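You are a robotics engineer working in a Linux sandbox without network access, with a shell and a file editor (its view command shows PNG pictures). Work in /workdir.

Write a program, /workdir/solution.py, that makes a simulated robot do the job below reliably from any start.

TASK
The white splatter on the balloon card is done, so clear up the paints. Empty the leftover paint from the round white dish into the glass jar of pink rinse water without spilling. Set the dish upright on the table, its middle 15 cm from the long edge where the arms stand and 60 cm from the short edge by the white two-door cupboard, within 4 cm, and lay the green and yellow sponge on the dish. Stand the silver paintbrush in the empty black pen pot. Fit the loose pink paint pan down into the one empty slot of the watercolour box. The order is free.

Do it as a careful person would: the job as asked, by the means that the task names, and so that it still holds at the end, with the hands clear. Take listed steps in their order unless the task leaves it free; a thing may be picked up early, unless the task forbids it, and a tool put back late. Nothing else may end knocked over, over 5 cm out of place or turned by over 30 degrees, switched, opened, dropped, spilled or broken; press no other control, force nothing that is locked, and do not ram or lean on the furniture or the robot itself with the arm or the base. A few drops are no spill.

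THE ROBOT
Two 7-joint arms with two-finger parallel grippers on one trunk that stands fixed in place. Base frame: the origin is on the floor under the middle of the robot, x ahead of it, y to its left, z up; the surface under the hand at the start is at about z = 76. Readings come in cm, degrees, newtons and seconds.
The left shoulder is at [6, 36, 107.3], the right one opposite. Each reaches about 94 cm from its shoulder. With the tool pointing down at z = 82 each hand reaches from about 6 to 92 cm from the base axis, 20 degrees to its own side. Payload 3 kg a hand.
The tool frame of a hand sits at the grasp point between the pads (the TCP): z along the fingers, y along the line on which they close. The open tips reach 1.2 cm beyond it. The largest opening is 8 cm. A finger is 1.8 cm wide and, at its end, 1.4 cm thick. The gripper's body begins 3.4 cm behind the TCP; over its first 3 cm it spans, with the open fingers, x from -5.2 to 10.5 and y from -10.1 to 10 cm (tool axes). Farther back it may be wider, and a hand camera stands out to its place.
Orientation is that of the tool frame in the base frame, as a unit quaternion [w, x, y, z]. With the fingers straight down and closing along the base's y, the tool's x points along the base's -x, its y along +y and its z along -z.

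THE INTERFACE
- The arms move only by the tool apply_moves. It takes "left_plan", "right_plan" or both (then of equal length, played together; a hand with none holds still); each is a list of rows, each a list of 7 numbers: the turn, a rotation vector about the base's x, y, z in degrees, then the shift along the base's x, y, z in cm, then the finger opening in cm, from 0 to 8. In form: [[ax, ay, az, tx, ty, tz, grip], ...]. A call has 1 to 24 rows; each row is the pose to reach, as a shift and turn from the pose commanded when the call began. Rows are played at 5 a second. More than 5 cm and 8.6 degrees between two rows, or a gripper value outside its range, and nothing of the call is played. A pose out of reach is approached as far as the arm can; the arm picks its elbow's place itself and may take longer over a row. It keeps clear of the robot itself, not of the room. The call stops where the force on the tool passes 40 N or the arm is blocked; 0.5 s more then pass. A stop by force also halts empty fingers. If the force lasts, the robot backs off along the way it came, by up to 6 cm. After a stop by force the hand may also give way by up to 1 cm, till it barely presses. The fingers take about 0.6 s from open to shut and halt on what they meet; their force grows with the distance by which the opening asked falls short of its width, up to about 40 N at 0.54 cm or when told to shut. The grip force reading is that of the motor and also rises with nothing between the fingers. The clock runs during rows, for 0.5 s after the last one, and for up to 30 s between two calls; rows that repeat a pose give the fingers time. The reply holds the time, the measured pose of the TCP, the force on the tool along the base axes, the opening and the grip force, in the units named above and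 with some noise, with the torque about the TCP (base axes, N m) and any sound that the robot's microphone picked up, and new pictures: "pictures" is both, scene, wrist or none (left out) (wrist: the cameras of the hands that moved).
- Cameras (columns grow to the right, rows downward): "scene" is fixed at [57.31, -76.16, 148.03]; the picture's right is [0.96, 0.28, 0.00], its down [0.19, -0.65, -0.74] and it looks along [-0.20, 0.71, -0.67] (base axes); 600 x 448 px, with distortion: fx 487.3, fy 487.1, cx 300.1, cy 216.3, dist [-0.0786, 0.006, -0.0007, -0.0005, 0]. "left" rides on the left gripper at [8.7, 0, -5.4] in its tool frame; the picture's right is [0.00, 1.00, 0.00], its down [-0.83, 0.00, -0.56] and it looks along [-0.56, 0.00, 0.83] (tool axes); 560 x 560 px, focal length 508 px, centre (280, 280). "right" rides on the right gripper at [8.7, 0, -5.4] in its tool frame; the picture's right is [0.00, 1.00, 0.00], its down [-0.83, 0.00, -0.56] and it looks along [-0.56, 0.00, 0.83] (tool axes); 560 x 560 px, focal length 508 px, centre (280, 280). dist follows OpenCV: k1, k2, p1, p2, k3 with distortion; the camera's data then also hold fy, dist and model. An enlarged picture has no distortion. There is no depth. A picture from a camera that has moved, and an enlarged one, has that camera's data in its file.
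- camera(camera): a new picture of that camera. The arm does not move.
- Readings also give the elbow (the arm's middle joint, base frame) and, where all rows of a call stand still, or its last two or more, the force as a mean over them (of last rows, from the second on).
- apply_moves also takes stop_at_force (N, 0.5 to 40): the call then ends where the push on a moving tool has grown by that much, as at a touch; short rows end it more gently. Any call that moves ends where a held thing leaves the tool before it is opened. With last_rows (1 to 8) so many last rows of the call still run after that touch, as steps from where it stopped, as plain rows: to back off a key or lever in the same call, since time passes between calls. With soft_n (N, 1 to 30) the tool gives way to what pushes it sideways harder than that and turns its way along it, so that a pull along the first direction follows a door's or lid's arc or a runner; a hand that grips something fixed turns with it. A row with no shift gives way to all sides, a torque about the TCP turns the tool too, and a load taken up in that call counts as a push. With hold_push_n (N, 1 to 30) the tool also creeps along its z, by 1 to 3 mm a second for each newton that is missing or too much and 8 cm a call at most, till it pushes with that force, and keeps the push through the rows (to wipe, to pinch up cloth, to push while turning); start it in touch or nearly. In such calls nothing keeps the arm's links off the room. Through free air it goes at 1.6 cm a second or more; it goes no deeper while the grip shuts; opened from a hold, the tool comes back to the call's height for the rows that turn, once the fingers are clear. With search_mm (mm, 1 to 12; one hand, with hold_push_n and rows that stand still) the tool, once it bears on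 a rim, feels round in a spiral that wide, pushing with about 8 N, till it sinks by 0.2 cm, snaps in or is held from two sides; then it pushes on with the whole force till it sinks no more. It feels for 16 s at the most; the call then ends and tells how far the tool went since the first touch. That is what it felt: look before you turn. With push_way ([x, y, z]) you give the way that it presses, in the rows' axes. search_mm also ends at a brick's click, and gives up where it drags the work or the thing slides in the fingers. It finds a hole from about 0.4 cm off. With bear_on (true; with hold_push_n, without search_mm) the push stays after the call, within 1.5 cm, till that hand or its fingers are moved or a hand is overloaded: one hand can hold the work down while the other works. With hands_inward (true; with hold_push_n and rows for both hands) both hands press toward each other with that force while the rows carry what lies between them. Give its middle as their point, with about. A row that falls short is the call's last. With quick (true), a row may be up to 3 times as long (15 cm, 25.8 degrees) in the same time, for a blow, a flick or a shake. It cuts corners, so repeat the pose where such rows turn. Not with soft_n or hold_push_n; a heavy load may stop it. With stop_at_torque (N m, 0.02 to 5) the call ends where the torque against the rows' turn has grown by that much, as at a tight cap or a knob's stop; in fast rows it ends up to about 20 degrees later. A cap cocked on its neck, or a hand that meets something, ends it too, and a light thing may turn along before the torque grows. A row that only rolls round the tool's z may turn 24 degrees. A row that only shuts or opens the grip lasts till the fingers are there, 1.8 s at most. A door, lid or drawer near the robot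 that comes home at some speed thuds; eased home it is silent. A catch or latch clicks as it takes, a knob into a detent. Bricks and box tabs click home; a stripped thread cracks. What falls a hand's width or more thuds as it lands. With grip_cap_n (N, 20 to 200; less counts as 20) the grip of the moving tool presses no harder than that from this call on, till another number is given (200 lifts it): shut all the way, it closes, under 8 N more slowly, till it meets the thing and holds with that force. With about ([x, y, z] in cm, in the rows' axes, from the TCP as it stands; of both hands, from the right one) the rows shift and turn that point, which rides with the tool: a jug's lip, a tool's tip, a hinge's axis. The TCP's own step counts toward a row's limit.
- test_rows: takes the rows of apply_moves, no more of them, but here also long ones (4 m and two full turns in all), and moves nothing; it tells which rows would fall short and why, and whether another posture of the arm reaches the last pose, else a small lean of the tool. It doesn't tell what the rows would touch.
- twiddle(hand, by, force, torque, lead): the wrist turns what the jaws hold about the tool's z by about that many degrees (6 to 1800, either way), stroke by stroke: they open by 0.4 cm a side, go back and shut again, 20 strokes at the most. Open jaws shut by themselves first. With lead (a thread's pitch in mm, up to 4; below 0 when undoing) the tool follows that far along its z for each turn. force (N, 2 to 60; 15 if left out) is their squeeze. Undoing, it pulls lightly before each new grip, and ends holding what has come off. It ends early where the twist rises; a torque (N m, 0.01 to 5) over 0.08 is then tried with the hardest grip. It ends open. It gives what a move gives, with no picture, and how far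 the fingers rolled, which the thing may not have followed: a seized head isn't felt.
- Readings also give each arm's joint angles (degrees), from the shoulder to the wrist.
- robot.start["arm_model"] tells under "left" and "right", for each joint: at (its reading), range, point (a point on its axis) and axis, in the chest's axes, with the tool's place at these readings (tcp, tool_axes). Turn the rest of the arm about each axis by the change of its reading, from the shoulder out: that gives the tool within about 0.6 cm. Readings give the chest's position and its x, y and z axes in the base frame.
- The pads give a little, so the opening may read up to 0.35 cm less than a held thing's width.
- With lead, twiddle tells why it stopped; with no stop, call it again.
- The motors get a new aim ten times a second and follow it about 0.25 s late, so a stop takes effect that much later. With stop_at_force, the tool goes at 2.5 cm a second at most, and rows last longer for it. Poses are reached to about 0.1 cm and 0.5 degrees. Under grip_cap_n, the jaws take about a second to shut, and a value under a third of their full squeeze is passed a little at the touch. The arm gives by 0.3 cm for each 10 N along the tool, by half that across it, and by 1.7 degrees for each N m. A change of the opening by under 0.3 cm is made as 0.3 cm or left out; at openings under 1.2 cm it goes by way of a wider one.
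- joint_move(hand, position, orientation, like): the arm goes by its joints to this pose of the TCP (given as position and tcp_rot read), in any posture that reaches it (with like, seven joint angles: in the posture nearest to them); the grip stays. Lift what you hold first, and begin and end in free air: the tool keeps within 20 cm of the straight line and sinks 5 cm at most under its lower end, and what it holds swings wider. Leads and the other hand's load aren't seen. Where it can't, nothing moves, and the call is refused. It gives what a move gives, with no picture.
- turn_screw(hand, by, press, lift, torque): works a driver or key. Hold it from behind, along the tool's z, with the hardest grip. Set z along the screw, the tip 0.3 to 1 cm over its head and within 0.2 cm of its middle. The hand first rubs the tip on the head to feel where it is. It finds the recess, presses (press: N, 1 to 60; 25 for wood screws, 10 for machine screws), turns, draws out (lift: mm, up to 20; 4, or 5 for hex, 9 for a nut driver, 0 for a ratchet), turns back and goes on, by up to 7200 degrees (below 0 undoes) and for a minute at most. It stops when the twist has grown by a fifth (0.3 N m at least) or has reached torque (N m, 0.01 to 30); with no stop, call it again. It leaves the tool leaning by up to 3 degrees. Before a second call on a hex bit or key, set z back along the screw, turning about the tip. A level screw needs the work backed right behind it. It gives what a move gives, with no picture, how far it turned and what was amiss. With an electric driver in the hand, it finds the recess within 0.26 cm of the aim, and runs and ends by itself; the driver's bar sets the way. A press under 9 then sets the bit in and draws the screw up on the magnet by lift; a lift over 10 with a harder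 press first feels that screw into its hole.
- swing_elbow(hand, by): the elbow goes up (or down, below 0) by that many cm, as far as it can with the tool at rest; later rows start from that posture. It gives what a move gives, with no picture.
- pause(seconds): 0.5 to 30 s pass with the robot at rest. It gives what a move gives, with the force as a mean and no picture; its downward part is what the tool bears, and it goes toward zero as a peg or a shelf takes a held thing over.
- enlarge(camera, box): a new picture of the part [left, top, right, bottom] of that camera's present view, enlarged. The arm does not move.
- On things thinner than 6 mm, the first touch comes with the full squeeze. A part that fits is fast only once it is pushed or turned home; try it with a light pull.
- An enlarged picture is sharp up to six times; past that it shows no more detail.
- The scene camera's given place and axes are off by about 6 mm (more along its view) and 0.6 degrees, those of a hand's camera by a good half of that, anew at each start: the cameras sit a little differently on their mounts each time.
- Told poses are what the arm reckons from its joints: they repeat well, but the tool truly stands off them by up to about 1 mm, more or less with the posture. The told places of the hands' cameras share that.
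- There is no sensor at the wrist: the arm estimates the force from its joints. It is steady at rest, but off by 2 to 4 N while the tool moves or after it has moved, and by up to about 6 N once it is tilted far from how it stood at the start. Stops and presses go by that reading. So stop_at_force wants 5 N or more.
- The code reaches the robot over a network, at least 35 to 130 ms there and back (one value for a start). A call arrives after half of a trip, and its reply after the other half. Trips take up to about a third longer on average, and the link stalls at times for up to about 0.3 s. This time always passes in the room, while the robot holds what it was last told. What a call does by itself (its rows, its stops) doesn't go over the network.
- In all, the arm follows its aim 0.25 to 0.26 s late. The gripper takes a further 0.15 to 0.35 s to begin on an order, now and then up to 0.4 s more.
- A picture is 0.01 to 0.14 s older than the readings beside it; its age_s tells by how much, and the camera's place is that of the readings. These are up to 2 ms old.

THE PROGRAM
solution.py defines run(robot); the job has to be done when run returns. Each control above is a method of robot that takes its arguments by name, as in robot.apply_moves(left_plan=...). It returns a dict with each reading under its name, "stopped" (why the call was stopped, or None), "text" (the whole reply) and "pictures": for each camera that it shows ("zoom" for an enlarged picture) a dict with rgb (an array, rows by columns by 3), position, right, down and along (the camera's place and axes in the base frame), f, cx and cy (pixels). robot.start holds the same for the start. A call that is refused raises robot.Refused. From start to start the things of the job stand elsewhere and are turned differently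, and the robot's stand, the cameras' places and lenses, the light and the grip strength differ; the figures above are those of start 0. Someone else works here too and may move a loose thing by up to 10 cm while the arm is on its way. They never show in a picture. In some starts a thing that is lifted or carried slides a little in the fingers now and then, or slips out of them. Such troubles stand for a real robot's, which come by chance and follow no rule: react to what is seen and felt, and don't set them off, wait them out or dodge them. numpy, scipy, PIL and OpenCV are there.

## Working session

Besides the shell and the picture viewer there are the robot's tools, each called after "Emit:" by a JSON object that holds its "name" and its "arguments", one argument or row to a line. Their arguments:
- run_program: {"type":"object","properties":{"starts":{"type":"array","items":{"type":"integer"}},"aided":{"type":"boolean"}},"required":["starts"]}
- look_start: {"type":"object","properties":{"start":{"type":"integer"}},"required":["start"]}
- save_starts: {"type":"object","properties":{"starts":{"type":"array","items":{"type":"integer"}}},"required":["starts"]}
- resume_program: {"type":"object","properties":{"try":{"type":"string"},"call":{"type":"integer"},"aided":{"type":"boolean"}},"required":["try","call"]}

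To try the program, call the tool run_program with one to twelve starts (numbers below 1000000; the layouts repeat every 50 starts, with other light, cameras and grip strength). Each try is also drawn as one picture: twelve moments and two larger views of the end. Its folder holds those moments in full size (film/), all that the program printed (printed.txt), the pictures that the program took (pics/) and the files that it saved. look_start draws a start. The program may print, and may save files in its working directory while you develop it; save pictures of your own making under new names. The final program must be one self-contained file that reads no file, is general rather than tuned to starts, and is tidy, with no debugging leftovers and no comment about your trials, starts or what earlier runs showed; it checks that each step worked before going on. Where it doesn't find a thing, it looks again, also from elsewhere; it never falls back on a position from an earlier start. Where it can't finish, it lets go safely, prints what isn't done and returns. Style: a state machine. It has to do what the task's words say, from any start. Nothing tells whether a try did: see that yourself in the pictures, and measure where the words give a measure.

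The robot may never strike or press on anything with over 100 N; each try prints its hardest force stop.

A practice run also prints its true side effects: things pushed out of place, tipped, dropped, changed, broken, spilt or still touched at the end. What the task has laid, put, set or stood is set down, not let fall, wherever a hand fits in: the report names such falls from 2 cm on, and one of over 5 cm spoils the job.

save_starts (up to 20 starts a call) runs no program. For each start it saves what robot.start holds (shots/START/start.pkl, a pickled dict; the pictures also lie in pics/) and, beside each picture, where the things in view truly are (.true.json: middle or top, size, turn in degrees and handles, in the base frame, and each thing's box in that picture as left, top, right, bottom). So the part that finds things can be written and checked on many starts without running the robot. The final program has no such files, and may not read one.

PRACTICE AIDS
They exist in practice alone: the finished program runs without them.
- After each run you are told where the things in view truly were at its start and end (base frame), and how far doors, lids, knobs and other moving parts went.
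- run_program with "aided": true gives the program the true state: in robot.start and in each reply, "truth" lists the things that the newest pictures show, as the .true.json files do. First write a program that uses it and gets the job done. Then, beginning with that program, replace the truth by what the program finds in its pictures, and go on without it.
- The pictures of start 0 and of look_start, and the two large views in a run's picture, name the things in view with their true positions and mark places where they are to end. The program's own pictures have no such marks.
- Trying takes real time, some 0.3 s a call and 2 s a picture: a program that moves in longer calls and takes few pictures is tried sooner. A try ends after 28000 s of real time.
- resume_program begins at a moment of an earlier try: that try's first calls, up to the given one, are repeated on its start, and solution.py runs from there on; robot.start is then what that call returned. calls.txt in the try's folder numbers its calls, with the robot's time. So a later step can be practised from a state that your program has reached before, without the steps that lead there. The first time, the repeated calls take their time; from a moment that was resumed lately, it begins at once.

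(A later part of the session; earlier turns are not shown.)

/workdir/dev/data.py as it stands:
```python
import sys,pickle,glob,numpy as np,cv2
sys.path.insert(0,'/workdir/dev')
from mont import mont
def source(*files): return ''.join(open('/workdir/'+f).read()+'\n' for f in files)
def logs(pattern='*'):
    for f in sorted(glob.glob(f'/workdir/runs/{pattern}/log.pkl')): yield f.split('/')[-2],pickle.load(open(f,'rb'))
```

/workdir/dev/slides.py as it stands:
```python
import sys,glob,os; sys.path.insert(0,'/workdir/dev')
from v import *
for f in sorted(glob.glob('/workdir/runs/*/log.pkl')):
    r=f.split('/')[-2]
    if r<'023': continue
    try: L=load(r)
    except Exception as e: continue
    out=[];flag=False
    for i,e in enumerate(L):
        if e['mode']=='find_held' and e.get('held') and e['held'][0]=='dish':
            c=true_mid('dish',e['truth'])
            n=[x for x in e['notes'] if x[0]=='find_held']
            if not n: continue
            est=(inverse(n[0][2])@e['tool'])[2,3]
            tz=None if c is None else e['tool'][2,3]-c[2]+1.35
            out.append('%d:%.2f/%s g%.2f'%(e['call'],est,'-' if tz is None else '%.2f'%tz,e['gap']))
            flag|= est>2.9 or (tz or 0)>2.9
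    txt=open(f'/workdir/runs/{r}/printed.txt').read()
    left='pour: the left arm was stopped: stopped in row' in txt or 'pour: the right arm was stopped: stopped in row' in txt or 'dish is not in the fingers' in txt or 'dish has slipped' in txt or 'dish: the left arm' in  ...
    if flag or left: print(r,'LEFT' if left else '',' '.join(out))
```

Emit:
{"name": "run_program", "arguments": {
  "starts": [87,121,130,131,132,133,134,135,136,137,138,189],
  "aided": true
}}

```text
start 87: the program ran to its end; ended at 376 s after 216 calls; force stops 0; side effects: none; picture: runs/046_start87/film.png
truly, at the start (base frame, cm): rose paint pan middle [39.8, 1.5, 76.6], turned -112.0 degrees; slot of the rose pan in the watercolour box top [73.6, 0.0, 76.8], turned -60.0 degrees; mixing dish middle [23.1, -7.2, 77.4], turned -121.0 degrees; rinsing jar middle [30.0, 39.6, 81.0], turned -177.0 degrees; craft table top [62.0, -15.0, 76.0], turned -90.0 degrees; round paintbrush middle [62.6, -15.2, 77.7], turned 90.0 degrees; sponge middle [37.6, -10.3, 77.6]; crimson paint pan middle [62.7, 19.0, 77.3], turned -60.0 degrees; clean water jar middle [80.0, 35.0, 80.2], turned -90.0 degrees; olive paint pan middle [59.0, 17.0, 77.3], turned -60.0 degrees; large wash brush middle [76.3, 56.6, 86.3], turned -74.0 degrees; orange paint pan middle [65.4, 14.3, 77.3], turned -60.0 degrees; cobalt paint pan middle [55.4, 14.9, 77.3], turned -60.0 degrees; pine paint pan middle [61.7, 12.2, 77.4], turned -60.0 degrees; ochre paint pan middle [51.7, 12.8, 77.3], turned -60.0 degrees; violet paint pan middle [58.1, 10.1, 77.4], turned -60.0 degrees
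truly, at the end (base frame, cm): rose paint pan middle [73.5, 0.0, 77.4], turned -61.0 degrees; slot of the rose pan in the watercolour box top [73.4, 0.0, 76.8], turned -61.0 degrees; mixing dish middle [33.2, 9.8, 77.4], turned -56.0 degrees; rinsing jar middle [30.0, 39.6, 81.0], turned -177.0 degrees; craft table top [62.0, -15.0, 76.0], turned -90.0 degrees; round paintbrush middle [34.6, 26.5, 85.3], turned 102.0 degrees; pen pot top [35.2, 24.0, 76.4], turned -98.0 degrees; sponge middle [33.1, 9.7, 80.4]; happy birthday stamp middle [52.5, -62.0, 77.4], turned -86.0 degrees
truly, parts that move: water mister trigger turns from 0 (shut) to 20 (open) degrees: -0 at the start, -0 to -0 on the way, -0 at the end; stamp press lid turns from 0 (shut) to 178 (open) degrees: -0.2 at the start, -0.2 to -0.2 on the way, -0.2 at the end
[cam 1.09 [-0.2  0.1 -0.6]] [cam 1.17 [ 0.1 -0.2 -0.1]] @31:take_pan @45:fit_pan [rel [ 0.01 -0.05  0.03]] @62:press_pan [press 0.02] [press 0.01] @75:take_dish @94:pour @119:set_dish @134:take_sponge @145:lay_sponge @161:take_brush @173:stand_brush @189:inspect @209:park calls 216 wall 431 cpu 45

start 121: the program ran to its end; ended at 397 s after 241 calls; force stops 0; side effects: none; picture: runs/046_start121/film.png
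truly, at the start (base frame, cm): rose paint pan middle [48.5, -34.6, 76.6], turned 152.0 degrees; slot of the rose pan in the watercolour box top [73.6, -5.0, 76.8], turned -60.0 degrees; mixing dish middle [36.1, -2.9, 77.4], turned 71.0 degrees; rinsing jar middle [30.5, 18.7, 81.0], turned 168.0 degrees; craft table top [62.0, -20.0, 76.0], turned -90.0 degrees; round paintbrush middle [62.6, -20.2, 77.7], turned 90.0 degrees; sponge middle [38.4, -24.4, 77.6]; balloon card middle [59.6, -18.8, 76.0], turned -90.0 degrees; crimson paint pan middle [62.7, 14.0, 77.3], turned -60.0 degrees; olive paint pan middle [59.0, 12.0, 77.3], turned -60.0 degrees; orange paint pan middle [65.4, 9.3, 77.3], turned -60.0 degrees; clean water jar middle [80.0, 30.0, 80.2], turned -90.0 degrees
truly, at the end (base frame, cm): rose paint pan middle [73.3, -4.9, 77.4], turned -61.0 degrees; slot of the rose pan in the watercolour box top [73.3, -5.0, 76.8], turned -61.0 degrees; mixing dish middle [33.2, 5.2, 77.4], turned 55.0 degrees; rinsing jar middle [30.5, 18.7, 81.0], turned 168.0 degrees; craft table top [62.0, -20.0, 76.0], turned -90.0 degrees; round paintbrush middle [36.9, 36.5, 85.3], turned 122.0 degrees; sponge middle [33.2, 5.5, 80.4]; happy birthday stamp middle [52.5, -67.0, 77.4], turned -86.0 degrees
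truly, parts that move: water mister trigger turns from 0 (shut) to 20 (open) degrees: -0 at the start, -0 to -0 on the way, -0 at the end; stamp press lid turns from 0 (shut) to 178 (open) degrees: -0.2 at the start, -0.2 to -0.2 on the way, -0.2 at the end
[cam 1.11 [-0.3  0.2 -0.8]] [cam 1.16 [-0.1 -0.2  0.3]] @33:take_pan @45:fit_pan    stop @47 apply_moves stopped in row 13 (right hand): the held thing left the tool; the commanded pose is now th
pan: the right arm was stopped: stopped in row 13 (right hand): the held thing left the tool; the commanded pose is now the measured one
@47:recover @51:take_pan @69:fit_pan [rel [-0.04  0.11 -0.05]] @87:press_pan [press 0.04] [press -0.03] @100:take_dish @120:pour @143:set_dish @157:take_sponge @168:lay_sponge @185:take_brush @197:stand_brush @213:inspect @234:park calls 241 wall 561 cpu 45

start 130: the program ran to its end; ended at 354 s after 211 calls; force stops 0; side effects: none; picture: runs/046_start130/film.png
truly, at the start (base frame, cm): rose paint pan middle [57.8, -36.4, 76.6], turned -59.0 degrees; slot of the rose pan in the watercolour box top [73.6, -10.0, 76.8], turned -60.0 degrees; mixing dish middle [27.1, -1.7, 77.4], turned 60.0 degrees; rinsing jar middle [27.7, 14.3, 81.0], turned -39.0 degrees; craft table top [62.0, -25.0, 76.0], turned -90.0 degrees; round paintbrush middle [62.6, -25.1, 77.7], turned 90.0 degrees; pen pot top [62.6, 18.5, 76.4], turned -82.0 degrees; sponge middle [26.3, -24.4, 77.6]; pen pot middle [62.6, 18.5, 80.9], turned -82.0 degrees; balloon card middle [59.6, -23.8, 76.0], turned -90.0 degrees; crimson paint pan middle [62.7, 9.1, 77.3], turned -60.0 degrees; blank card middle [59.5, -58.5, 76.2], turned -92.0 degrees; olive paint pan middle [59.0, 7.0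, 77.3], turned -60.0 degrees; cobalt paint pan middle [55.4, 4.9, 77.3], turned -60.0 degrees; orange paint pan middle [65.4, 4.3, 77.3], turned -60.0 degrees; pine paint pan middle [61.7, 2.2, 77.4], turned -60.0 degrees
truly, at the end (base frame, cm): rose paint pan middle [73.5, -9.9, 77.4], turned -61.0 degrees; slot of the rose pan in the watercolour box top [73.5, -10.0, 76.8], turned -60.0 degrees; mixing dish middle [32.6, -0.2, 77.4], turned 60.0 degrees; rinsing jar middle [27.7, 14.3, 81.0], turned -39.0 degrees; craft table top [62.0, -25.0, 76.0], turned -90.0 degrees; round paintbrush middle [62.3, 21.0, 85.3], turned 100.0 degrees; pen pot top [62.6, 18.4, 76.4], turned -81.0 degrees; sponge middle [32.8, 0.0, 80.4]; happy birthday stamp middle [52.5, -72.0, 77.4], turned -86.0 degrees
[cam 1.11 [ 0.1  0.1 -0.1]] [cam 1.13 [-0.   0.3 -0.3]] @31:take_pan @45:fit_pan [rel [0.04 0.01 0.01]] @62:press_pan [press -0.08] [press -0.06] @75:take_dish @93:pour @115:set_dish @129:take_sponge @140:lay_sponge @156:take_brush @173:stand_brush @189:inspect @204:park calls 211 wall 385 cpu 42

start 131: the program ran to its end; ended at 395 s after 222 calls; force stops 0; side effects: none; picture: runs/046_start131/film.png
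truly, at the start (base frame, cm): rose paint pan middle [46.0, -41.6, 76.6], turned -171.0 degrees; slot of the rose pan in the watercolour box top [73.6, -10.0, 76.8], turned -60.0 degrees; mixing dish middle [40.2, -6.6, 77.4], turned -171.0 degrees; rinsing jar middle [30.8, 11.9, 81.0], turned 69.0 degrees; craft table top [62.0, -25.0, 76.0], turned -90.0 degrees; round paintbrush middle [62.6, -25.1, 77.7], turned 90.0 degrees; pen pot top [58.2, 19.6, 76.4], turned -41.0 degrees; sponge middle [34.9, -25.1, 77.6]; pen pot middle [58.2, 19.6, 80.9], turned -41.0 degrees; crimson paint pan middle [62.7, 9.1, 77.3], turned -60.0 degrees; olive paint pan middle [59.0, 7.0, 77.3], turned -60.0 degrees; clean water jar middle [80.0, 25.0, 80.2], turned -90.0 degrees; orange paint pan middle [65.4, 4.3, 77.3], turned -60.0 degrees; cobalt paint pan middle [55.4, 4.9, 77.3], turned -60.0 degrees; large wash brush middle [76.2, 46.6, 86.3], turned -74.0 degrees; pine paint pan middle [61.7, 2.2, 77.4], turned -60.0 degrees
truly, at the end (base frame, cm): rose paint pan middle [73.4, -10.0, 77.4], turned -61.0 degrees; slot of the rose pan in the watercolour box top [73.4, -10.1, 76.8], turned -61.0 degrees; mixing dish middle [33.1, 0.7, 77.4], turned 131.0 degrees; rinsing jar middle [30.8, 11.9, 81.0], turned 69.0 degrees; craft table top [62.0, -25.0, 76.0], turned -90.0 degrees; round paintbrush middle [57.6, 22.1, 85.3], turned 99.0 degrees; pen pot top [58.2, 19.5, 76.4], turned -41.0 degrees; sponge middle [33.1, 0.6, 80.4]
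[cam 1.11 [-0.3 -0.1  0.1]] [cam 1.05 [ 0.3  0.2 -0.3]] @33:take_pan @45:fit_pan [rel [-0.04  0.01 -0.03]] @63:press_pan [press -0.02] [press -0.01] @76:take_dish @88:pour [stay jar 0.66 n5901 #25] [stay jar 0.60 n6020 #27] [stay jar 0.57 n6010 #28] @111:set_dish @125:take_sponge @144:lay_sponge @161:take_brush @182:stand_brush @198:inspect @215:park calls 222 wall 389 cpu 42

start 132: the program ran to its end; ended at 401 s after 223 calls; force stops 0; side effects: none; picture: runs/046_start132/film.png
truly, at the start (base frame, cm): rose paint pan middle [42.0, -37.0, 76.6], turned 76.0 degrees; slot of the rose pan in the watercolour box top [73.6, -10.0, 76.8], turned -60.0 degrees; mixing dish middle [25.1, -7.7, 77.4], turned -14.0 degrees; rinsing jar middle [33.7, 32.9, 81.0], turned 44.0 degrees; craft table top [62.0, -25.0, 76.0], turned -90.0 degrees; round paintbrush middle [62.6, -25.1, 77.7], turned 90.0 degrees; sponge middle [36.8, -23.6, 77.6]; balloon card middle [59.6, -23.8, 76.0], turned -90.0 degrees; crimson paint pan middle [62.7, 9.1, 77.3], turned -60.0 degrees; olive paint pan middle [59.0, 7.0, 77.3], turned -60.0 degrees; white paint pan middle [62.6, -16.3, 77.4], turned -60.0 degrees; orange paint pan middle [65.4, 4.3, 77.3], turned -60.0 degrees; pine paint pan middle [61.7, 2.2, 77.4], turned -60.0 degrees; berry ink pad lid middle [78.8, -34.5, 77.3], turned -95.0 degrees; cobalt paint pan middle [55.4, 4.9, 77.3], turned -60.0 degrees
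truly, at the end (base frame, cm): rose paint pan middle [73.3, -10.0, 77.4], turned -61.0 degrees; slot of the rose pan in the watercolour box top [73.4, -10.1, 76.8], turned -61.0 degrees; mixing dish middle [32.4, 0.1, 77.4], turned -15.0 degrees; rinsing jar middle [33.7, 32.9, 81.0], turned 44.0 degrees; craft table top [62.0, -25.0, 76.0], turned -90.0 degrees; round paintbrush middle [22.7, 21.5, 85.3], turned 143.0 degrees; pen pot top [24.8, 20.0, 76.4], turned 83.0 degrees; sponge middle [32.3, 0.4, 80.4]; happy birthday stamp middle [52.5, -72.0, 77.4], turned -86.0 degrees
truly, parts that move: heat tool switch slides from 0 (shut) to 10 (open) mm: 0 at the start, 0 to 0 on the way, 0 at the end
[cam 1.13 [ 0.3  0.1 -0. ]] [cam 1.08 [-0.2  0.5 -0.3]] @31:take_pan @44:fit_pan [rel [0.02 0.   0.01]] @63:press_pan [press 0.01] [press 0.00] @76:take_dish @95:pour @119:set_dish @134:take_sponge    stop @142 apply_moves stopped in row 2 (left hand): the held thing left the tool; the commanded pose is now the 
@146:lay_sponge @162:take_brush @182:stand_brush [stay pot 0.70 n5298 #50] @199:inspect @216:park calls 223 wall 535 cpu 43

start 133: the program ran to its end; ended at 476 s after 288 calls; force stops 0; side effects: none; picture: runs/046_start133/film.png
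truly, at the start (base frame, cm): rose paint pan middle [32.8, -30.5, 76.6], turned 177.0 degrees; slot of the rose pan in the watercolour box top [78.6, -5.0, 76.8], turned -60.0 degrees; mixing dish middle [32.1, -15.2, 77.4], turned 109.0 degrees; rinsing jar middle [31.5, 31.9, 81.0], turned 58.0 degrees; craft table top [67.0, -20.0, 76.0], turned -90.0 degrees; round paintbrush middle [67.6, -20.1, 77.7], turned 90.0 degrees; pen pot top [75.8, 26.2, 76.4], turned -3.0 degrees; sponge middle [45.7, -26.3, 77.6]
truly, at the end (base frame, cm): rose paint pan middle [77.6, -4.8, 77.4], turned -61.0 degrees; slot of the rose pan in the watercolour box top [77.6, -4.8, 76.8], turned -60.0 degrees; mixing dish middle [38.2, 4.9, 77.4], turned 42.0 degrees; rinsing jar middle [31.5, 31.9, 81.0], turned 58.0 degrees; craft table top [67.0, -20.0, 76.0], turned -90.0 degrees; round paintbrush middle [75.3, 28.7, 85.3], turned 101.0 degrees; pen pot top [75.8, 26.2, 76.4], turned -3.0 degrees; sponge middle [38.1, 5.0, 80.4]
truly, parts that move: water mister trigger turns from 0 (shut) to 20 (open) degrees: -0 at the start, -0 to -0 on the way, -0 at the end
[cam 1.14 [ 0.3 -0.3 -0.4]] [cam 1.20 [0.3 0.2 0.1]] @32:take_pan pan: the pan is not where it was seen
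pan: the pan is not where it was seen
@66:fit_pan [rel [-0.03  0.   -0.12]] [insert failed] @81:fit_pan [rel [-0.01  0.14 -0.01]] [insert failed] @95:fit_pan [rel [-0.1   0.12 -0.12]] [insert failed] @110:fit_pan [rel [0.   0.1  0.02]] @128:press_pan [press 0.00] [press -0.02] @148:take_dish @167:pour @191:set_dish @206:take_sponge    stop @214 apply_moves stopped in row 2 (left hand): the held thing left the tool; the commanded pose is now the 
@218:lay_sponge @235:take_brush @247:stand_brush @263:inspect @283:park calls 288 wall 557 cpu 50

start 134: the program ran to its end; ended at 360 s after 206 calls; force stops 0; side effects: none; picture: runs/046_start134/film.png
truly, at the start (base frame, cm): rose paint pan middle [58.0, -24.8, 76.6], turned 115.0 degrees; slot of the rose pan in the watercolour box top [78.6, 0.0, 76.8], turned -60.0 degrees; mixing dish middle [44.6, -12.6, 77.4], turned -9.0 degrees; rinsing jar middle [45.1, 40.6, 81.0], turned -133.0 degrees; craft table top [67.0, -15.0, 76.0], turned -90.0 degrees; round paintbrush middle [67.6, -15.2, 77.7], turned 90.0 degrees; pen pot top [32.6, 21.7, 76.4], turned 90.0 degrees; sponge middle [33.6, -20.1, 77.6]; balloon card middle [64.6, -13.8, 76.0], turned -90.0 degrees; white paint pan middle [67.6, -6.3, 77.4], turned -60.0 degrees; ochre paint pan middle [56.7, 12.8, 77.3], turned -60.0 degrees; black paint pan middle [64.8, -1.5, 77.4], turned -60.0 degrees; cobalt paint pan middle [60.4, 14.9, 77.3], turned -60.0 degrees; rust paint pan middle [59.4, 8.0, 77.4], turned -60.0 degrees
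truly, at the end (base frame, cm): rose paint pan middle [78.3, 0.1, 77.4], turned -61.0 degrees; slot of the rose pan in the watercolour box top [78.4, 0.0, 76.8], turned -61.0 degrees; mixing dish middle [38.2, 9.5, 77.4], turned -49.0 degrees; rinsing jar middle [45.1, 40.6, 81.0], turned -133.0 degrees; craft table top [67.0, -15.0, 76.0], turned -90.0 degrees; round paintbrush middle [32.1, 24.2, 85.3], turned 101.0 degrees; pen pot top [32.6, 21.7, 76.4], turned 90.0 degrees; sponge middle [38.1, 9.4, 80.4]
[cam 1.15 [-0.2  0.2 -0.7]] [cam 1.17 [-0.  -0.1  0.3]] @32:take_pan @44:fit_pan [rel [-0.03 -0.01  0.01]] @62:press_pan [press -0.06] [press -0.06] @75:take_dish @93:pour @117:set_dish @132:take_sponge @143:lay_sponge @160:take_brush @172:stand_brush @189:inspect @201:park calls 206 wall 365 cpu 42

start 135: the program ran to its end; ended at 369 s after 214 calls; force stops 0; side effects: none; picture: runs/046_start135/film.png
truly, at the start (base frame, cm): rose paint pan middle [46.4, -35.6, 76.6], turned -117.0 degrees; slot of the rose pan in the watercolour box top [73.6, -10.0, 76.8], turned -60.0 degrees; mixing dish middle [41.0, -18.7, 77.4], turned -157.0 degrees; rinsing jar middle [25.5, 13.8, 81.0], turned -38.0 degrees; craft table top [62.0, -25.0, 76.0], turned -90.0 degrees; round paintbrush middle [62.6, -25.1, 77.7], turned 90.0 degrees; pen pot top [61.8, 21.9, 76.4], turned 101.0 degrees; sponge middle [25.3, -22.8, 77.6]; pen pot middle [61.8, 21.9, 80.9], turned 101.0 degrees; crimson paint pan middle [62.7, 9.1, 77.3], turned -60.0 degrees; orange paint pan middle [65.4, 4.3, 77.3], turned -60.0 degrees; olive paint pan middle [59.0, 7.0, 77.3], turned -60.0 degrees; clean water jar middle [80.0, 25.0, 80.2], turned -90.0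 degrees; pine paint pan middle [61.7, 2.2, 77.4], turned -60.0 degrees; cobalt paint pan middle [55.4, 4.9, 77.3], turned -60.0 degrees; lemon paint pan middle [68.1, -0.5, 77.4], turned -60.0 degrees
truly, at the end (base frame, cm): rose paint pan middle [73.5, -10.0, 77.4], turned 120.0 degrees; slot of the rose pan in the watercolour box top [73.5, -10.0, 76.8], turned -60.0 degrees; mixing dish middle [32.8, 0.0, 77.4], turned -158.0 degrees; rinsing jar middle [25.5, 13.8, 81.0], turned -38.0 degrees; craft table top [62.0, -25.0, 76.0], turned -90.0 degrees; round paintbrush middle [61.3, 24.5, 85.3], turned 101.0 degrees; pen pot top [61.8, 21.9, 76.4], turned 101.0 degrees; sponge middle [32.8, 0.2, 80.4]
truly, parts that move: water mister trigger turns from 0 (shut) to 20 (open) degrees: -0 at the start, -0 to -0 on the way, -0 at the end
[cam 1.12 [ 0.3 -0.2  0.2]] [cam 1.12 [-0.   0.  -0.3]] @32:take_pan @45:fit_pan [rel [-0.01  0.01 -0.03]] @64:press_pan [press -0.03] [press 0.00] @77:take_dish @91:pour @115:set_dish @131:take_sponge @150:lay_sponge @166:take_brush @178:stand_brush @194:inspect @207:park calls 214 wall 509 cpu 41

start 136: the program ran to its end; ended at 839 s after 498 calls; force stops 0; side effects: mixing dish tipped; spilled 20 ml or g; mixing dish is still touched; mixing dish was dropped, not set down; something was spilt; picture: runs/046_start136/film.png
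truly, at the start (base frame, cm): rose paint pan middle [50.3, -33.2, 76.6], turned -160.0 degrees; slot of the rose pan in the watercolour box top [73.6, -5.0, 76.8], turned -60.0 degrees; mixing dish middle [30.5, -10.2, 77.4], turned -33.0 degrees; rinsing jar middle [26.3, 29.1, 81.0], turned -17.0 degrees; craft table top [62.0, -20.0, 76.0], turned -90.0 degrees; round paintbrush middle [62.6, -20.2, 77.7], turned 90.0 degrees; sponge middle [24.4, -25.6, 77.6]; balloon card middle [59.6, -18.8, 76.0], turned -90.0 degrees; white paint pan middle [62.6, -11.3, 77.4], turned -60.0 degrees
truly, at the end (base frame, cm): rose paint pan middle [73.0, -4.7, 77.4], turned -60.0 degrees; slot of the rose pan in the watercolour box top [73.0, -4.7, 76.8], turned -60.0 degrees; mixing dish middle [13.6, 26.2, 75.4], turned -138.0 degrees; rinsing jar middle [26.3, 29.1, 81.0], turned -17.0 degrees; craft table top [62.0, -20.0, 76.0], turned -90.0 degrees; round paintbrush middle [38.2, 38.2, 85.3], turned 121.0 degrees; pen pot top [39.7, 36.0, 76.4], turned -6.0 degrees; sponge middle [24.4, -25.6, 77.6]; happy birthday stamp middle [52.5, -67.0, 77.4], turned -86.0 degrees
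truly, parts that move: water mister trigger turns from 0 (shut) to 20 (open) degrees: -0 at the start, -0 to -0 on the way, -0 at the end; tape drawer slides from 0 (shut) to 105 (open) mm: 0 at the start, 0 to 0 on the way, 0 at the end
[cam 1.11 [ 0.2 -0.2 -0.7]] [cam 1.11 [-0.2 -0.3  0.1]] @32:take_pan @44:fit_pan [rel [-0.09  0.02 -0.04]] [insert failed] @59:fit_pan [rel [ 0.04  0.23 -0.05]] @76:press_pan [press -0.07] [press -0.07] @89:take_dish @103:pour    stop @105 apply_moves stopped in row 15 (right hand): the held thing left the tool; the commanded pose is now th
pour: the right arm was stopped: stopped in row 15 (right hand): the held thing left the tool; the commanded pose is now the measured one
@105:recover @107:take_dish @123:pour    stop @134 apply_moves stopped in row 6 (right hand): the held thing left the tool; the commanded pose is now the
pour: the right arm was stopped: stopped in row 6 (right hand): the held thing left the tool; the commanded pose is now the measured one
@135:recover @137:take_dish [no dish #36] [no dish #37] [no dish #38] [no dish #39] [no dish #40] [no dish #41] [no dish #42] [no dish #43] [no dish #44] [no dish #45] [no dish #46] [no dish #47] [no dish #48] [no dish #49] [no dish #50] [no dish #51] [no dish #52] [no dish #53] [no dish #54] [no dish #55] [no dish #56] [no dish #57] [no dish #58] pour: cannot find the dish
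@250:recover @250:take_dish [no dish #59] [no dish #60] [no dish #61] [no dish #62] [no dish #63] [no dish #64] [no dish #65] [no dish #66] [no dish #67] [no dish #68] [no dish #69] [no dish #70] [no dish #71] [no dish #72] [no dish #73] [no dish #74] [no dish #75] [no dish #76] [no dish #77] [no dish #78] [no dish #79] [no dish #80] [no dish #81] pour: cannot find the dish
@354:recover @354:take_dish [no dish #82] [no dish #83] [no dish #84] [no dish #85] [no dish #86] [no dish #87] [no dish #88] [no dish #89] [no dish #90] [no dish #91] [no dish #92] [no dish #93] [no dish #94] [no dish #95] [no dish #96] [no dish #97] [no dish #98] [no dish #99] [no dish #100] [no dish #101] [no dish #102] [no dish #103] [no dish #104] pour: cannot find the dish
@456:recover @456:take_brush @469:stand_brush @485:inspect @493:park Not done: empty the dish into the jar
Not done: set the dish at its place
Not done: lay the sponge on the dish
calls 498 wall 1110 cpu 89

start 137: the program ran to its end; ended at 415 s after 243 calls; force stops 0; side effects: spilled 5 ml or g; something was spilt; picture: runs/046_start137/film.png
truly, at the start (base frame, cm): rose paint pan middle [39.8, 1.5, 76.6], turned -112.0 degrees; slot of the rose pan in the watercolour box top [73.6, 0.0, 76.8], turned -60.0 degrees; mixing dish middle [23.1, -7.2, 77.4], turned -121.0 degrees; rinsing jar middle [30.0, 39.6, 81.0], turned -177.0 degrees; craft table top [62.0, -15.0, 76.0], turned -90.0 degrees; round paintbrush middle [62.6, -15.2, 77.7], turned 90.0 degrees; pen pot top [35.1, 24.3, 76.4], turned -98.0 degrees; sponge middle [37.6, -10.3, 77.6]; pen pot middle [35.1, 24.3, 80.9], turned -98.0 degrees; balloon card middle [59.6, -13.8, 76.0], turned -90.0 degrees; berry ink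 pad lid middle [78.8, -24.5, 77.3], turned -95.0 degrees; berry ink pad middle [78.8, -24.5, 76.8], turned -95.0 degrees; white paint pan middle [62.6, -6.3, 77.4], turned -60.0 degrees; cobalt paint pan middle [55.4, 14.9, 77.3], turned -60.0 degrees; ochre paint pan middle [51.7, 12.8, 77.3], turned -60.0 degrees; olive paint pan middle [59.0, 17.0, 77.3], turned -60.0 degrees
truly, at the end (base frame, cm): rose paint pan middle [73.3, 0.1, 77.4], turned -60.0 degrees; slot of the rose pan in the watercolour box top [73.3, 0.1, 76.8], turned -60.0 degrees; mixing dish middle [33.0, 10.1, 77.4], turned -98.0 degrees; rinsing jar middle [30.0, 39.6, 81.0], turned -177.0 degrees; craft table top [62.0, -15.0, 76.0], turned -90.0 degrees; round paintbrush middle [34.6, 26.7, 85.3], turned 101.0 degrees; pen pot top [35.1, 24.2, 76.4], turned -98.0 degrees; sponge middle [33.0, 10.1, 80.4]; happy birthday stamp middle [52.5, -62.0, 77.4], turned -86.0 degrees
truly, parts that move: tags drawer slides from 0 (shut) to 105 (open) mm: 0 at the start, 0 to 0 on the way, 0 at the end; tape drawer slides from 0 (shut) to 105 (open) mm: 0 at the start, 0 to 0 on the way, 0 at the end; chalk drawer slides from 0 (shut) to 105 (open) mm: 0 at the start, 0 to 0 on the way, 0 at the end
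[cam 1.12 [ 0.  -0.1  0.4]] [cam 1.19 [ 0.1  0.5 -1.3]] @31:take_pan pan: the pan is not where it was seen
@53:fit_pan [rel [-0.04  0.08 -0.23]] @70:press_pan [press -0.06] [press 0.02] @83:take_dish @102:pour    stop @104 apply_moves stopped in row 14 (left hand): the held thing left the tool; the commanded pose is now the
pour: the left arm was stopped: stopped in row 14 (left hand): the held thing left the tool; the commanded pose is now the measured one
@104:recover @106:take_dish @122:pour @147:set_dish @162:take_sponge @173:lay_sponge @189:take_brush @201:stand_brush @217:inspect @236:park calls 243 wall 598 cpu 50

start 138: the program ran to its end; ended at 474 s after 268 calls; force stops 0; side effects: none; picture: runs/046_start138/film.png
truly, at the start (base frame, cm): rose paint pan middle [44.8, -35.1, 76.6], turned 120.0 degrees; slot of the rose pan in the watercolour box top [83.6, -5.0, 76.8], turned -60.0 degrees; mixing dish middle [39.8, -1.3, 77.4], turned -137.0 degrees; rinsing jar middle [50.2, 32.0, 81.0], turned 97.0 degrees; craft table top [72.0, -20.0, 76.0], turned -90.0 degrees; round paintbrush middle [72.6, -20.2, 77.7], turned 90.0 degrees; pen pot top [74.9, 28.1, 76.4], turned 7.0 degrees; sponge middle [46.0, -24.1, 77.6]
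truly, at the end (base frame, cm): rose paint pan middle [83.3, -5.0, 77.4], turned -61.0 degrees; slot of the rose pan in the watercolour box top [83.4, -5.1, 76.8], turned -61.0 degrees; mixing dish middle [42.7, 4.7, 77.4], turned -160.0 degrees; rinsing jar middle [50.2, 32.0, 81.0], turned 97.0 degrees; craft table top [72.0, -20.0, 76.0], turned -90.0 degrees; round paintbrush middle [75.3, 25.5, 85.2], turned -82.0 degrees; pen pot top [74.9, 28.1, 76.4], turned 7.0 degrees; sponge middle [42.5, 4.6, 80.4]
truly, parts that move: stamp press lid turns from 0 (shut) to 178 (open) degrees: -0.2 at the start, -0.2 to -0.2 on the way, -0.2 at the end; water mister trigger turns from 0 (shut) to 20 (open) degrees: -0 at the start, -0 to -0 on the way, -0 at the end
[cam 1.17 [0.1 0.  0.1]] [cam 1.16 [-0.4  0.2  0.4]] @31:take_pan @44:fit_pan    stop @46 apply_moves stopped in row 7 (right hand): the held thing left the tool; the commanded pose is now the
pan: the right arm was stopped: stopped in row 7 (right hand): the held thing left the tool; the commanded pose is now the measured one
@46:recover @50:take_pan @66:fit_pan [rel [-0.05 -0.04 -0.06]] @84:press_pan [press -0.03] [press -0.04] @97:take_dish @114:pour @137:set_dish @151:take_sponge @169:lay_sponge @186:take_brush @186:relay-brush [find brush off [0.   1.04 0.07] #49] @208:take_brush @229:stand_brush @245:inspect @263:park calls 268 wall 584 cpu 49

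start 189: the program ran to its end; ended at 515 s after 298 calls; force stops 1, the hardest at 40 N; side effects: none; picture: runs/046_start189/film.png
truly, at the start (base frame, cm): rose paint pan middle [50.7, -31.5, 76.6], turned 70.0 degrees; slot of the rose pan in the watercolour box top [88.6, 0.0, 76.8], turned -60.0 degrees; mixing dish middle [42.0, 4.0, 77.4], turned 5.0 degrees; rinsing jar middle [38.1, 33.4, 81.0], turned -165.0 degrees; craft table top [77.0, -15.0, 76.0], turned -90.0 degrees; round paintbrush middle [77.6, -15.2, 77.7], turned 90.0 degrees; pen pot top [77.4, 30.2, 76.4], turned 6.0 degrees; sponge middle [39.7, -6.7, 77.6]
truly, at the end (base frame, cm): rose paint pan middle [87.7, 0.0, 77.4], turned -61.0 degrees; slot of the rose pan in the watercolour box top [87.8, 0.0, 76.8], turned -61.0 degrees; mixing dish middle [47.3, 10.1, 77.4], turned -17.0 degrees; rinsing jar middle [38.1, 33.4, 81.0], turned -165.0 degrees; craft table top [77.0, -15.0, 76.0], turned -90.0 degrees; round paintbrush middle [79.0, 28.1, 85.3], turned -55.0 degrees; pen pot top [77.4, 30.2, 76.4], turned 6.0 degrees; sponge middle [47.1, 10.2, 80.4]
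truly, parts that move: stamp press lid turns from 0 (shut) to 178 (open) degrees: -0.2 at the start, -0.2 to -0.2 on the way, -0.2 at the end; water mister trigger turns from 0 (shut) to 20 (open) degrees: -0 at the start, -0 to -0 on the way, -0 at the end
[cam 1.14 [-0.1  0.1  0.1]] [cam 1.15 [-0.2  0.2  0.4]] @32:take_pan @32:draw_box @47:take_pan @65:fit_pan    stop @67 apply_moves stopped in row 6 (right hand): the held thing left the tool; the commanded pose is now the
pan: the right arm was stopped: stopped in row 6 (right hand): the held thing left the tool; the commanded pose is now the measured one
@67:recover @71:take_pan @88:fit_pan [rel [-0.03 -0.03 -0.04]] @106:press_pan [press -0.02] [press -0.04] @119:return_box @129:take_dish @147:pour @170:set_dish @184:take_sponge @195:lay_sponge @211:take_brush @211:relay-brush    stop @237 apply_moves stopped in row 11 (right hand): the force on the tool passed its limit at 40 N (the readin
@240:take_brush @261:stand_brush @278:inspect @293:park calls 298 wall 605 cpu 52
```

```bash
cd /workdir; export OMP_NUM_THREADS=1 OPENBLAS_NUM_THREADS=1; sed -n 98,138p runs/046_start136/calls.txt | cut -c1-150; python3 dev/slides.py | grep 046; python3 dev/v.py 046_start136 | tr ' ' '\n' | sed -n 18,38p | tr '\n' ' '
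```

```text
98 165.3 s camera
99 168.5 s apply_moves
100 170.4 s apply_moves
101 171.5 s pause
102 173.5 s apply_moves
103 173.6 s camera
104 174.3 s test_rows
105 177.6 s apply_moves
106 179.2 s pause
107 181.1 s apply_moves
108 182.0 s joint_move
109 184.2 s joint_move
110 186.5 s apply_moves
111 186.6 s camera
112 189.0 s joint_move
113 191.4 s joint_move
114 191.6 s test_rows
115 193.6 s apply_moves
116 193.7 s camera
117 196.1 s apply_moves
118 196.2 s camera
119 199.5 s apply_moves
120 201.3 s apply_moves
121 202.4 s pause
122 204.4 s apply_moves
123 204.6 s camera
124 205.2 s test_rows
125 210.3 s apply_moves
126 215.3 s apply_moves
127 220.3 s apply_moves
128 225.3 s apply_moves
129 225.5 s camera
130 226.0 s camera
131 226.2 s camera
132 231.1 s apply_moves
133 231.2 s camera
134 233.1 s apply_moves
135 234.5 s apply_moves
136 236.1 s pause
137 238.0 s apply_moves
138 239.8 s joint_move
046_start133  167:2.66/2.72 g0.42 173:2.67/2.75 g0.42 191:2.89/2.86 g0.42 195:2.79/2.95 g0.39
046_start136 LEFT 103:2.58/2.71 g0.45 123:2.66/2.74 g0.32 129:2.95/2.98 g0.27
046_start137 LEFT 102:2.62/2.72 g0.40 122:2.59/2.66 g0.42 129:2.65/2.70 g0.42 147:2.62/2.70 g0.33 151:2.58/2.72 g0.33
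17@62:find_held/hpan3.21 18@63:watch/ 19@64:look_at/slot3.26 20@66:find_held/hpan3.04 21@67:look_at/slot3.56 22@72:find_held/hpan2.99 23@80:look_at/slot3.29 24@89:check_pan/slot3.25,pan1.49 25@96:look_at/dish1.72 26@98:look_at/dish1.68 27@103:find_held/hdish1.14 28@111:overview/dish1.82 29@116:look_at/dish1.67 30@118:look_at/dish1.64 31@123:find_held/hdish1.09 32@129:find_held/hdish0.97 33@130:watch/ 34@131:look_at/jar1.43 35@133:watch/ 36@147:overview/dish1.16 37@150:overview/dish1.14 
```

View /workdir/runs/046_start136/film.png

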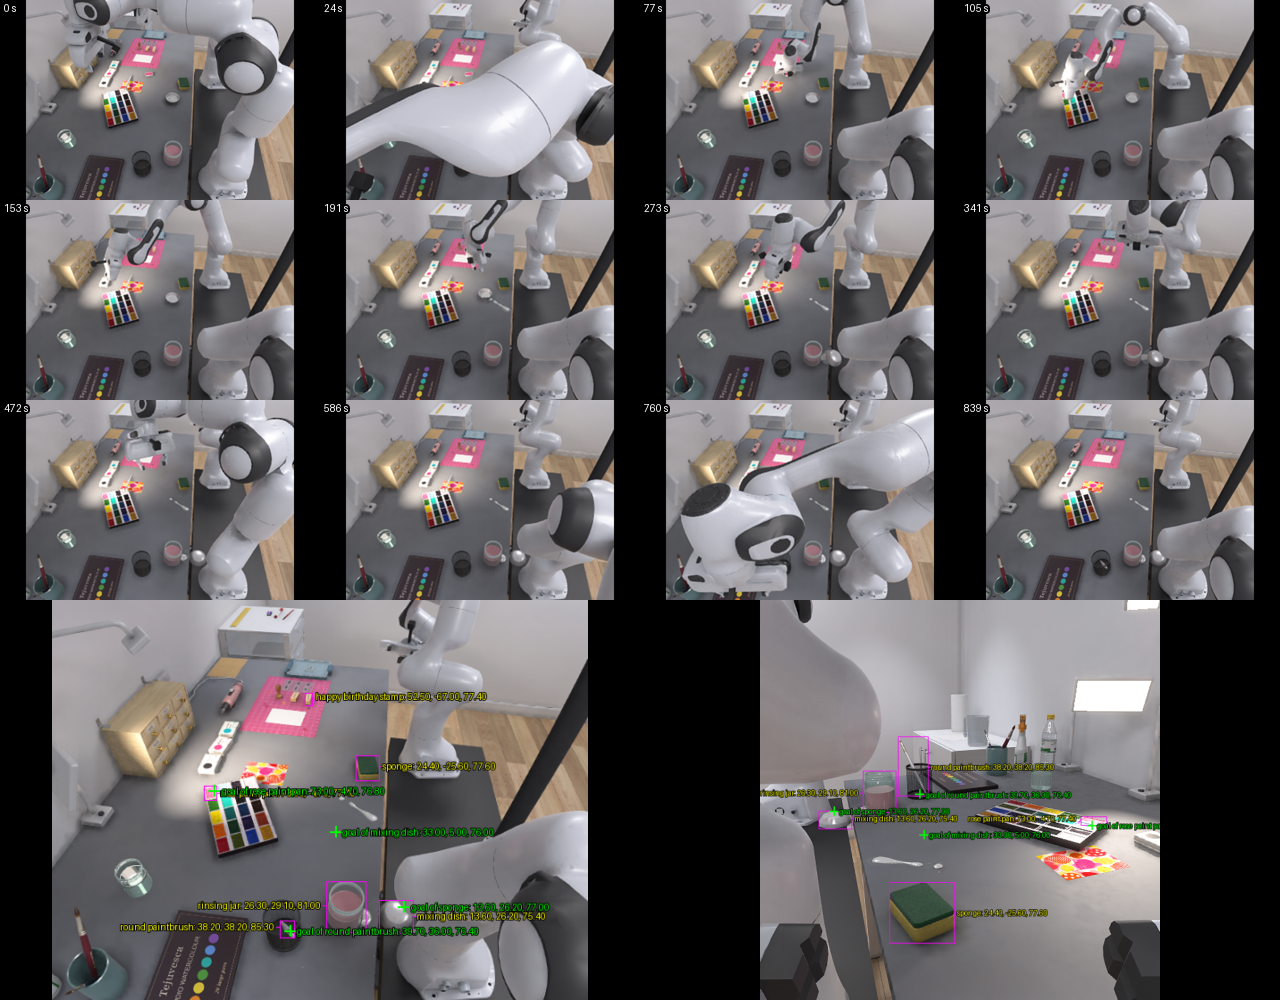

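```bash
cd /workdir; export OMP_NUM_THREADS=1 OPENBLAS_NUM_THREADS=1; cat runs/046_start189/printed.txt | tail -4; sed -n 225,241p runs/046_start189/calls.txt | cut -c1-150; python3 dev/v.py 046_start189 | tr ' ' '\n' | sed -n 50,75p | tr '\n' ' '; echo; python3 dev/v.py 046_start133 | tr ' ' '\n' | sed -n 12,52p | tr '\n' ' '; cat dev/panerr.py; ls runs/046_start189/pics | head -3;  ls runs/046_start189/pics | wc -l
```

```text
[cam 1.14 [-0.1  0.1  0.1]] [cam 1.15 [-0.2  0.2  0.4]] @32:take_pan @32:draw_box @47:take_pan @65:fit_pan    stop @67 apply_moves stopped in row 6 (right hand): the held thing left the tool; the commanded pose is now the
pan: the right arm was stopped: stopped in row 6 (right hand): the held thing left the tool; the commanded pose is now the measured one
@67:recover @71:take_pan @88:fit_pan [rel [-0.03 -0.03 -0.04]] @106:press_pan [press -0.02] [press -0.04] @119:return_box @129:take_dish @147:pour @170:set_dish @184:take_sponge @195:lay_sponge @211:take_brush @211:relay-brush    stop @237 apply_moves stopped in row 11 (right hand): the force on the tool passed its limit at 40 N (the readin
@240:take_brush @261:stand_brush @278:inspect @293:park calls 298 wall 605 cpu 52
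225 378.3 s apply_moves
226 378.4 s camera
227 382.2 s apply_moves
228 383.9 s apply_moves
229 385.0 s pause
230 387.0 s apply_moves
231 387.1 s test_rows
232 391.2 s apply_moves
233 395.5 s apply_moves
234 397.5 s apply_moves
235 401.8 s apply_moves
236 403.7 s apply_moves
237 406.4 s apply_moves
238 408.1 s apply_moves
239 409.9 s apply_moves
240 411.5 s apply_moves
241 414.2 s joint_move
49@204:watch/ 50@207:watch/ 51@211:lay_sponge/sponge1.38 52@224:look_at/brush1.76 53@226:look_at/brush1.51 54@255:look_at/brush2.17 55@257:look_at/brush1.92 56@265:watch/ 57@266:look_at/pot1.13 58@268:watch/ 59@270:watch/ 60@274:watch/ 61@278:stand_brush/stand1.32 62@282:overview/pot0.98,stand1.45 63@290:overview/slot3.69,pan1.48 64@293:overview/sponge1.51 
11@59:look_at/pan1.60 12@61:look_at/pan1.64 13@66:find_held/hpan3.27 14@70:find_held/hpan3.26 15@71:watch/ 16@72:look_at/slot3.60 17@74:find_held/hpan2.80 18@75:look_at/slot3.47 19@80:find_held/hpan2.63 20@84:find_held/hpan3.23 21@85:watch/ 22@86:look_at/slot3.29 23@88:find_held/hpan2.76 24@89:look_at/slot3.15 25@94:find_held/hpan2.74 26@98:find_held/hpan3.16 27@99:watch/ 28@100:look_at/slot3.20 29@102:find_held/hpan2.65 30@103:look_at/slot3.13 31@109:find_held/hpan2.85 32@113:find_held/hpan3.23 33@114:watch/ 34@115:look_at/slot3.40 35@117:find_held/hpan2.75 36@118:look_at/slot3.17 37@124:find_held/hpan2.83 38@139:look_at/slot3.33 39@148:check_pan/slot3.31,pan1.42 40@160:look_at/dish1.89 41@162:look_at/dish1.55 42@167:find_held/hdish1.02 43@173:find_held/hdish1.04 44@174:watch/ 45@175:look_at/jar1.54 46@177:watch/ 47@179:watch/ 48@181:watch/ 49@183:watch/ 50@185:watch/ 51@187:watch/ ERR=[None]
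_fh=Eyes.find_held
def fh(s,arm,name,expected):
    if name!='pan' or JOB[0].arm.pose[0,3]<60: return _fh(s,arm,name,expected)
    if ERR[0] is None:
        r=np.random.default_rng(int(s.link.robot.start['pictures']['scene']['rgb'].sum())); ERR[0]=shift(*(r.uniform(-1,1,3)*(.25,.25,.45))); print('{err %s}'%ERR[0][:3,3].round(2),end=' ')
    if JOB[0].grip is not getattr(s,'erred',None) and getattr(s,'was',None) is not None and difference(arm.pose@inverse(s.was),expected)[0]<1e-6: expected=expected@inverse(ERR[0])
    q=_fh(s,arm,name,expected)@ERR[0]; s.was=inverse(q)@arm.pose
    return q
Eyes.find_held=fh
Job.take_dish=lambda s:None
000_left.json
000_left.png
000_right.json
136
```

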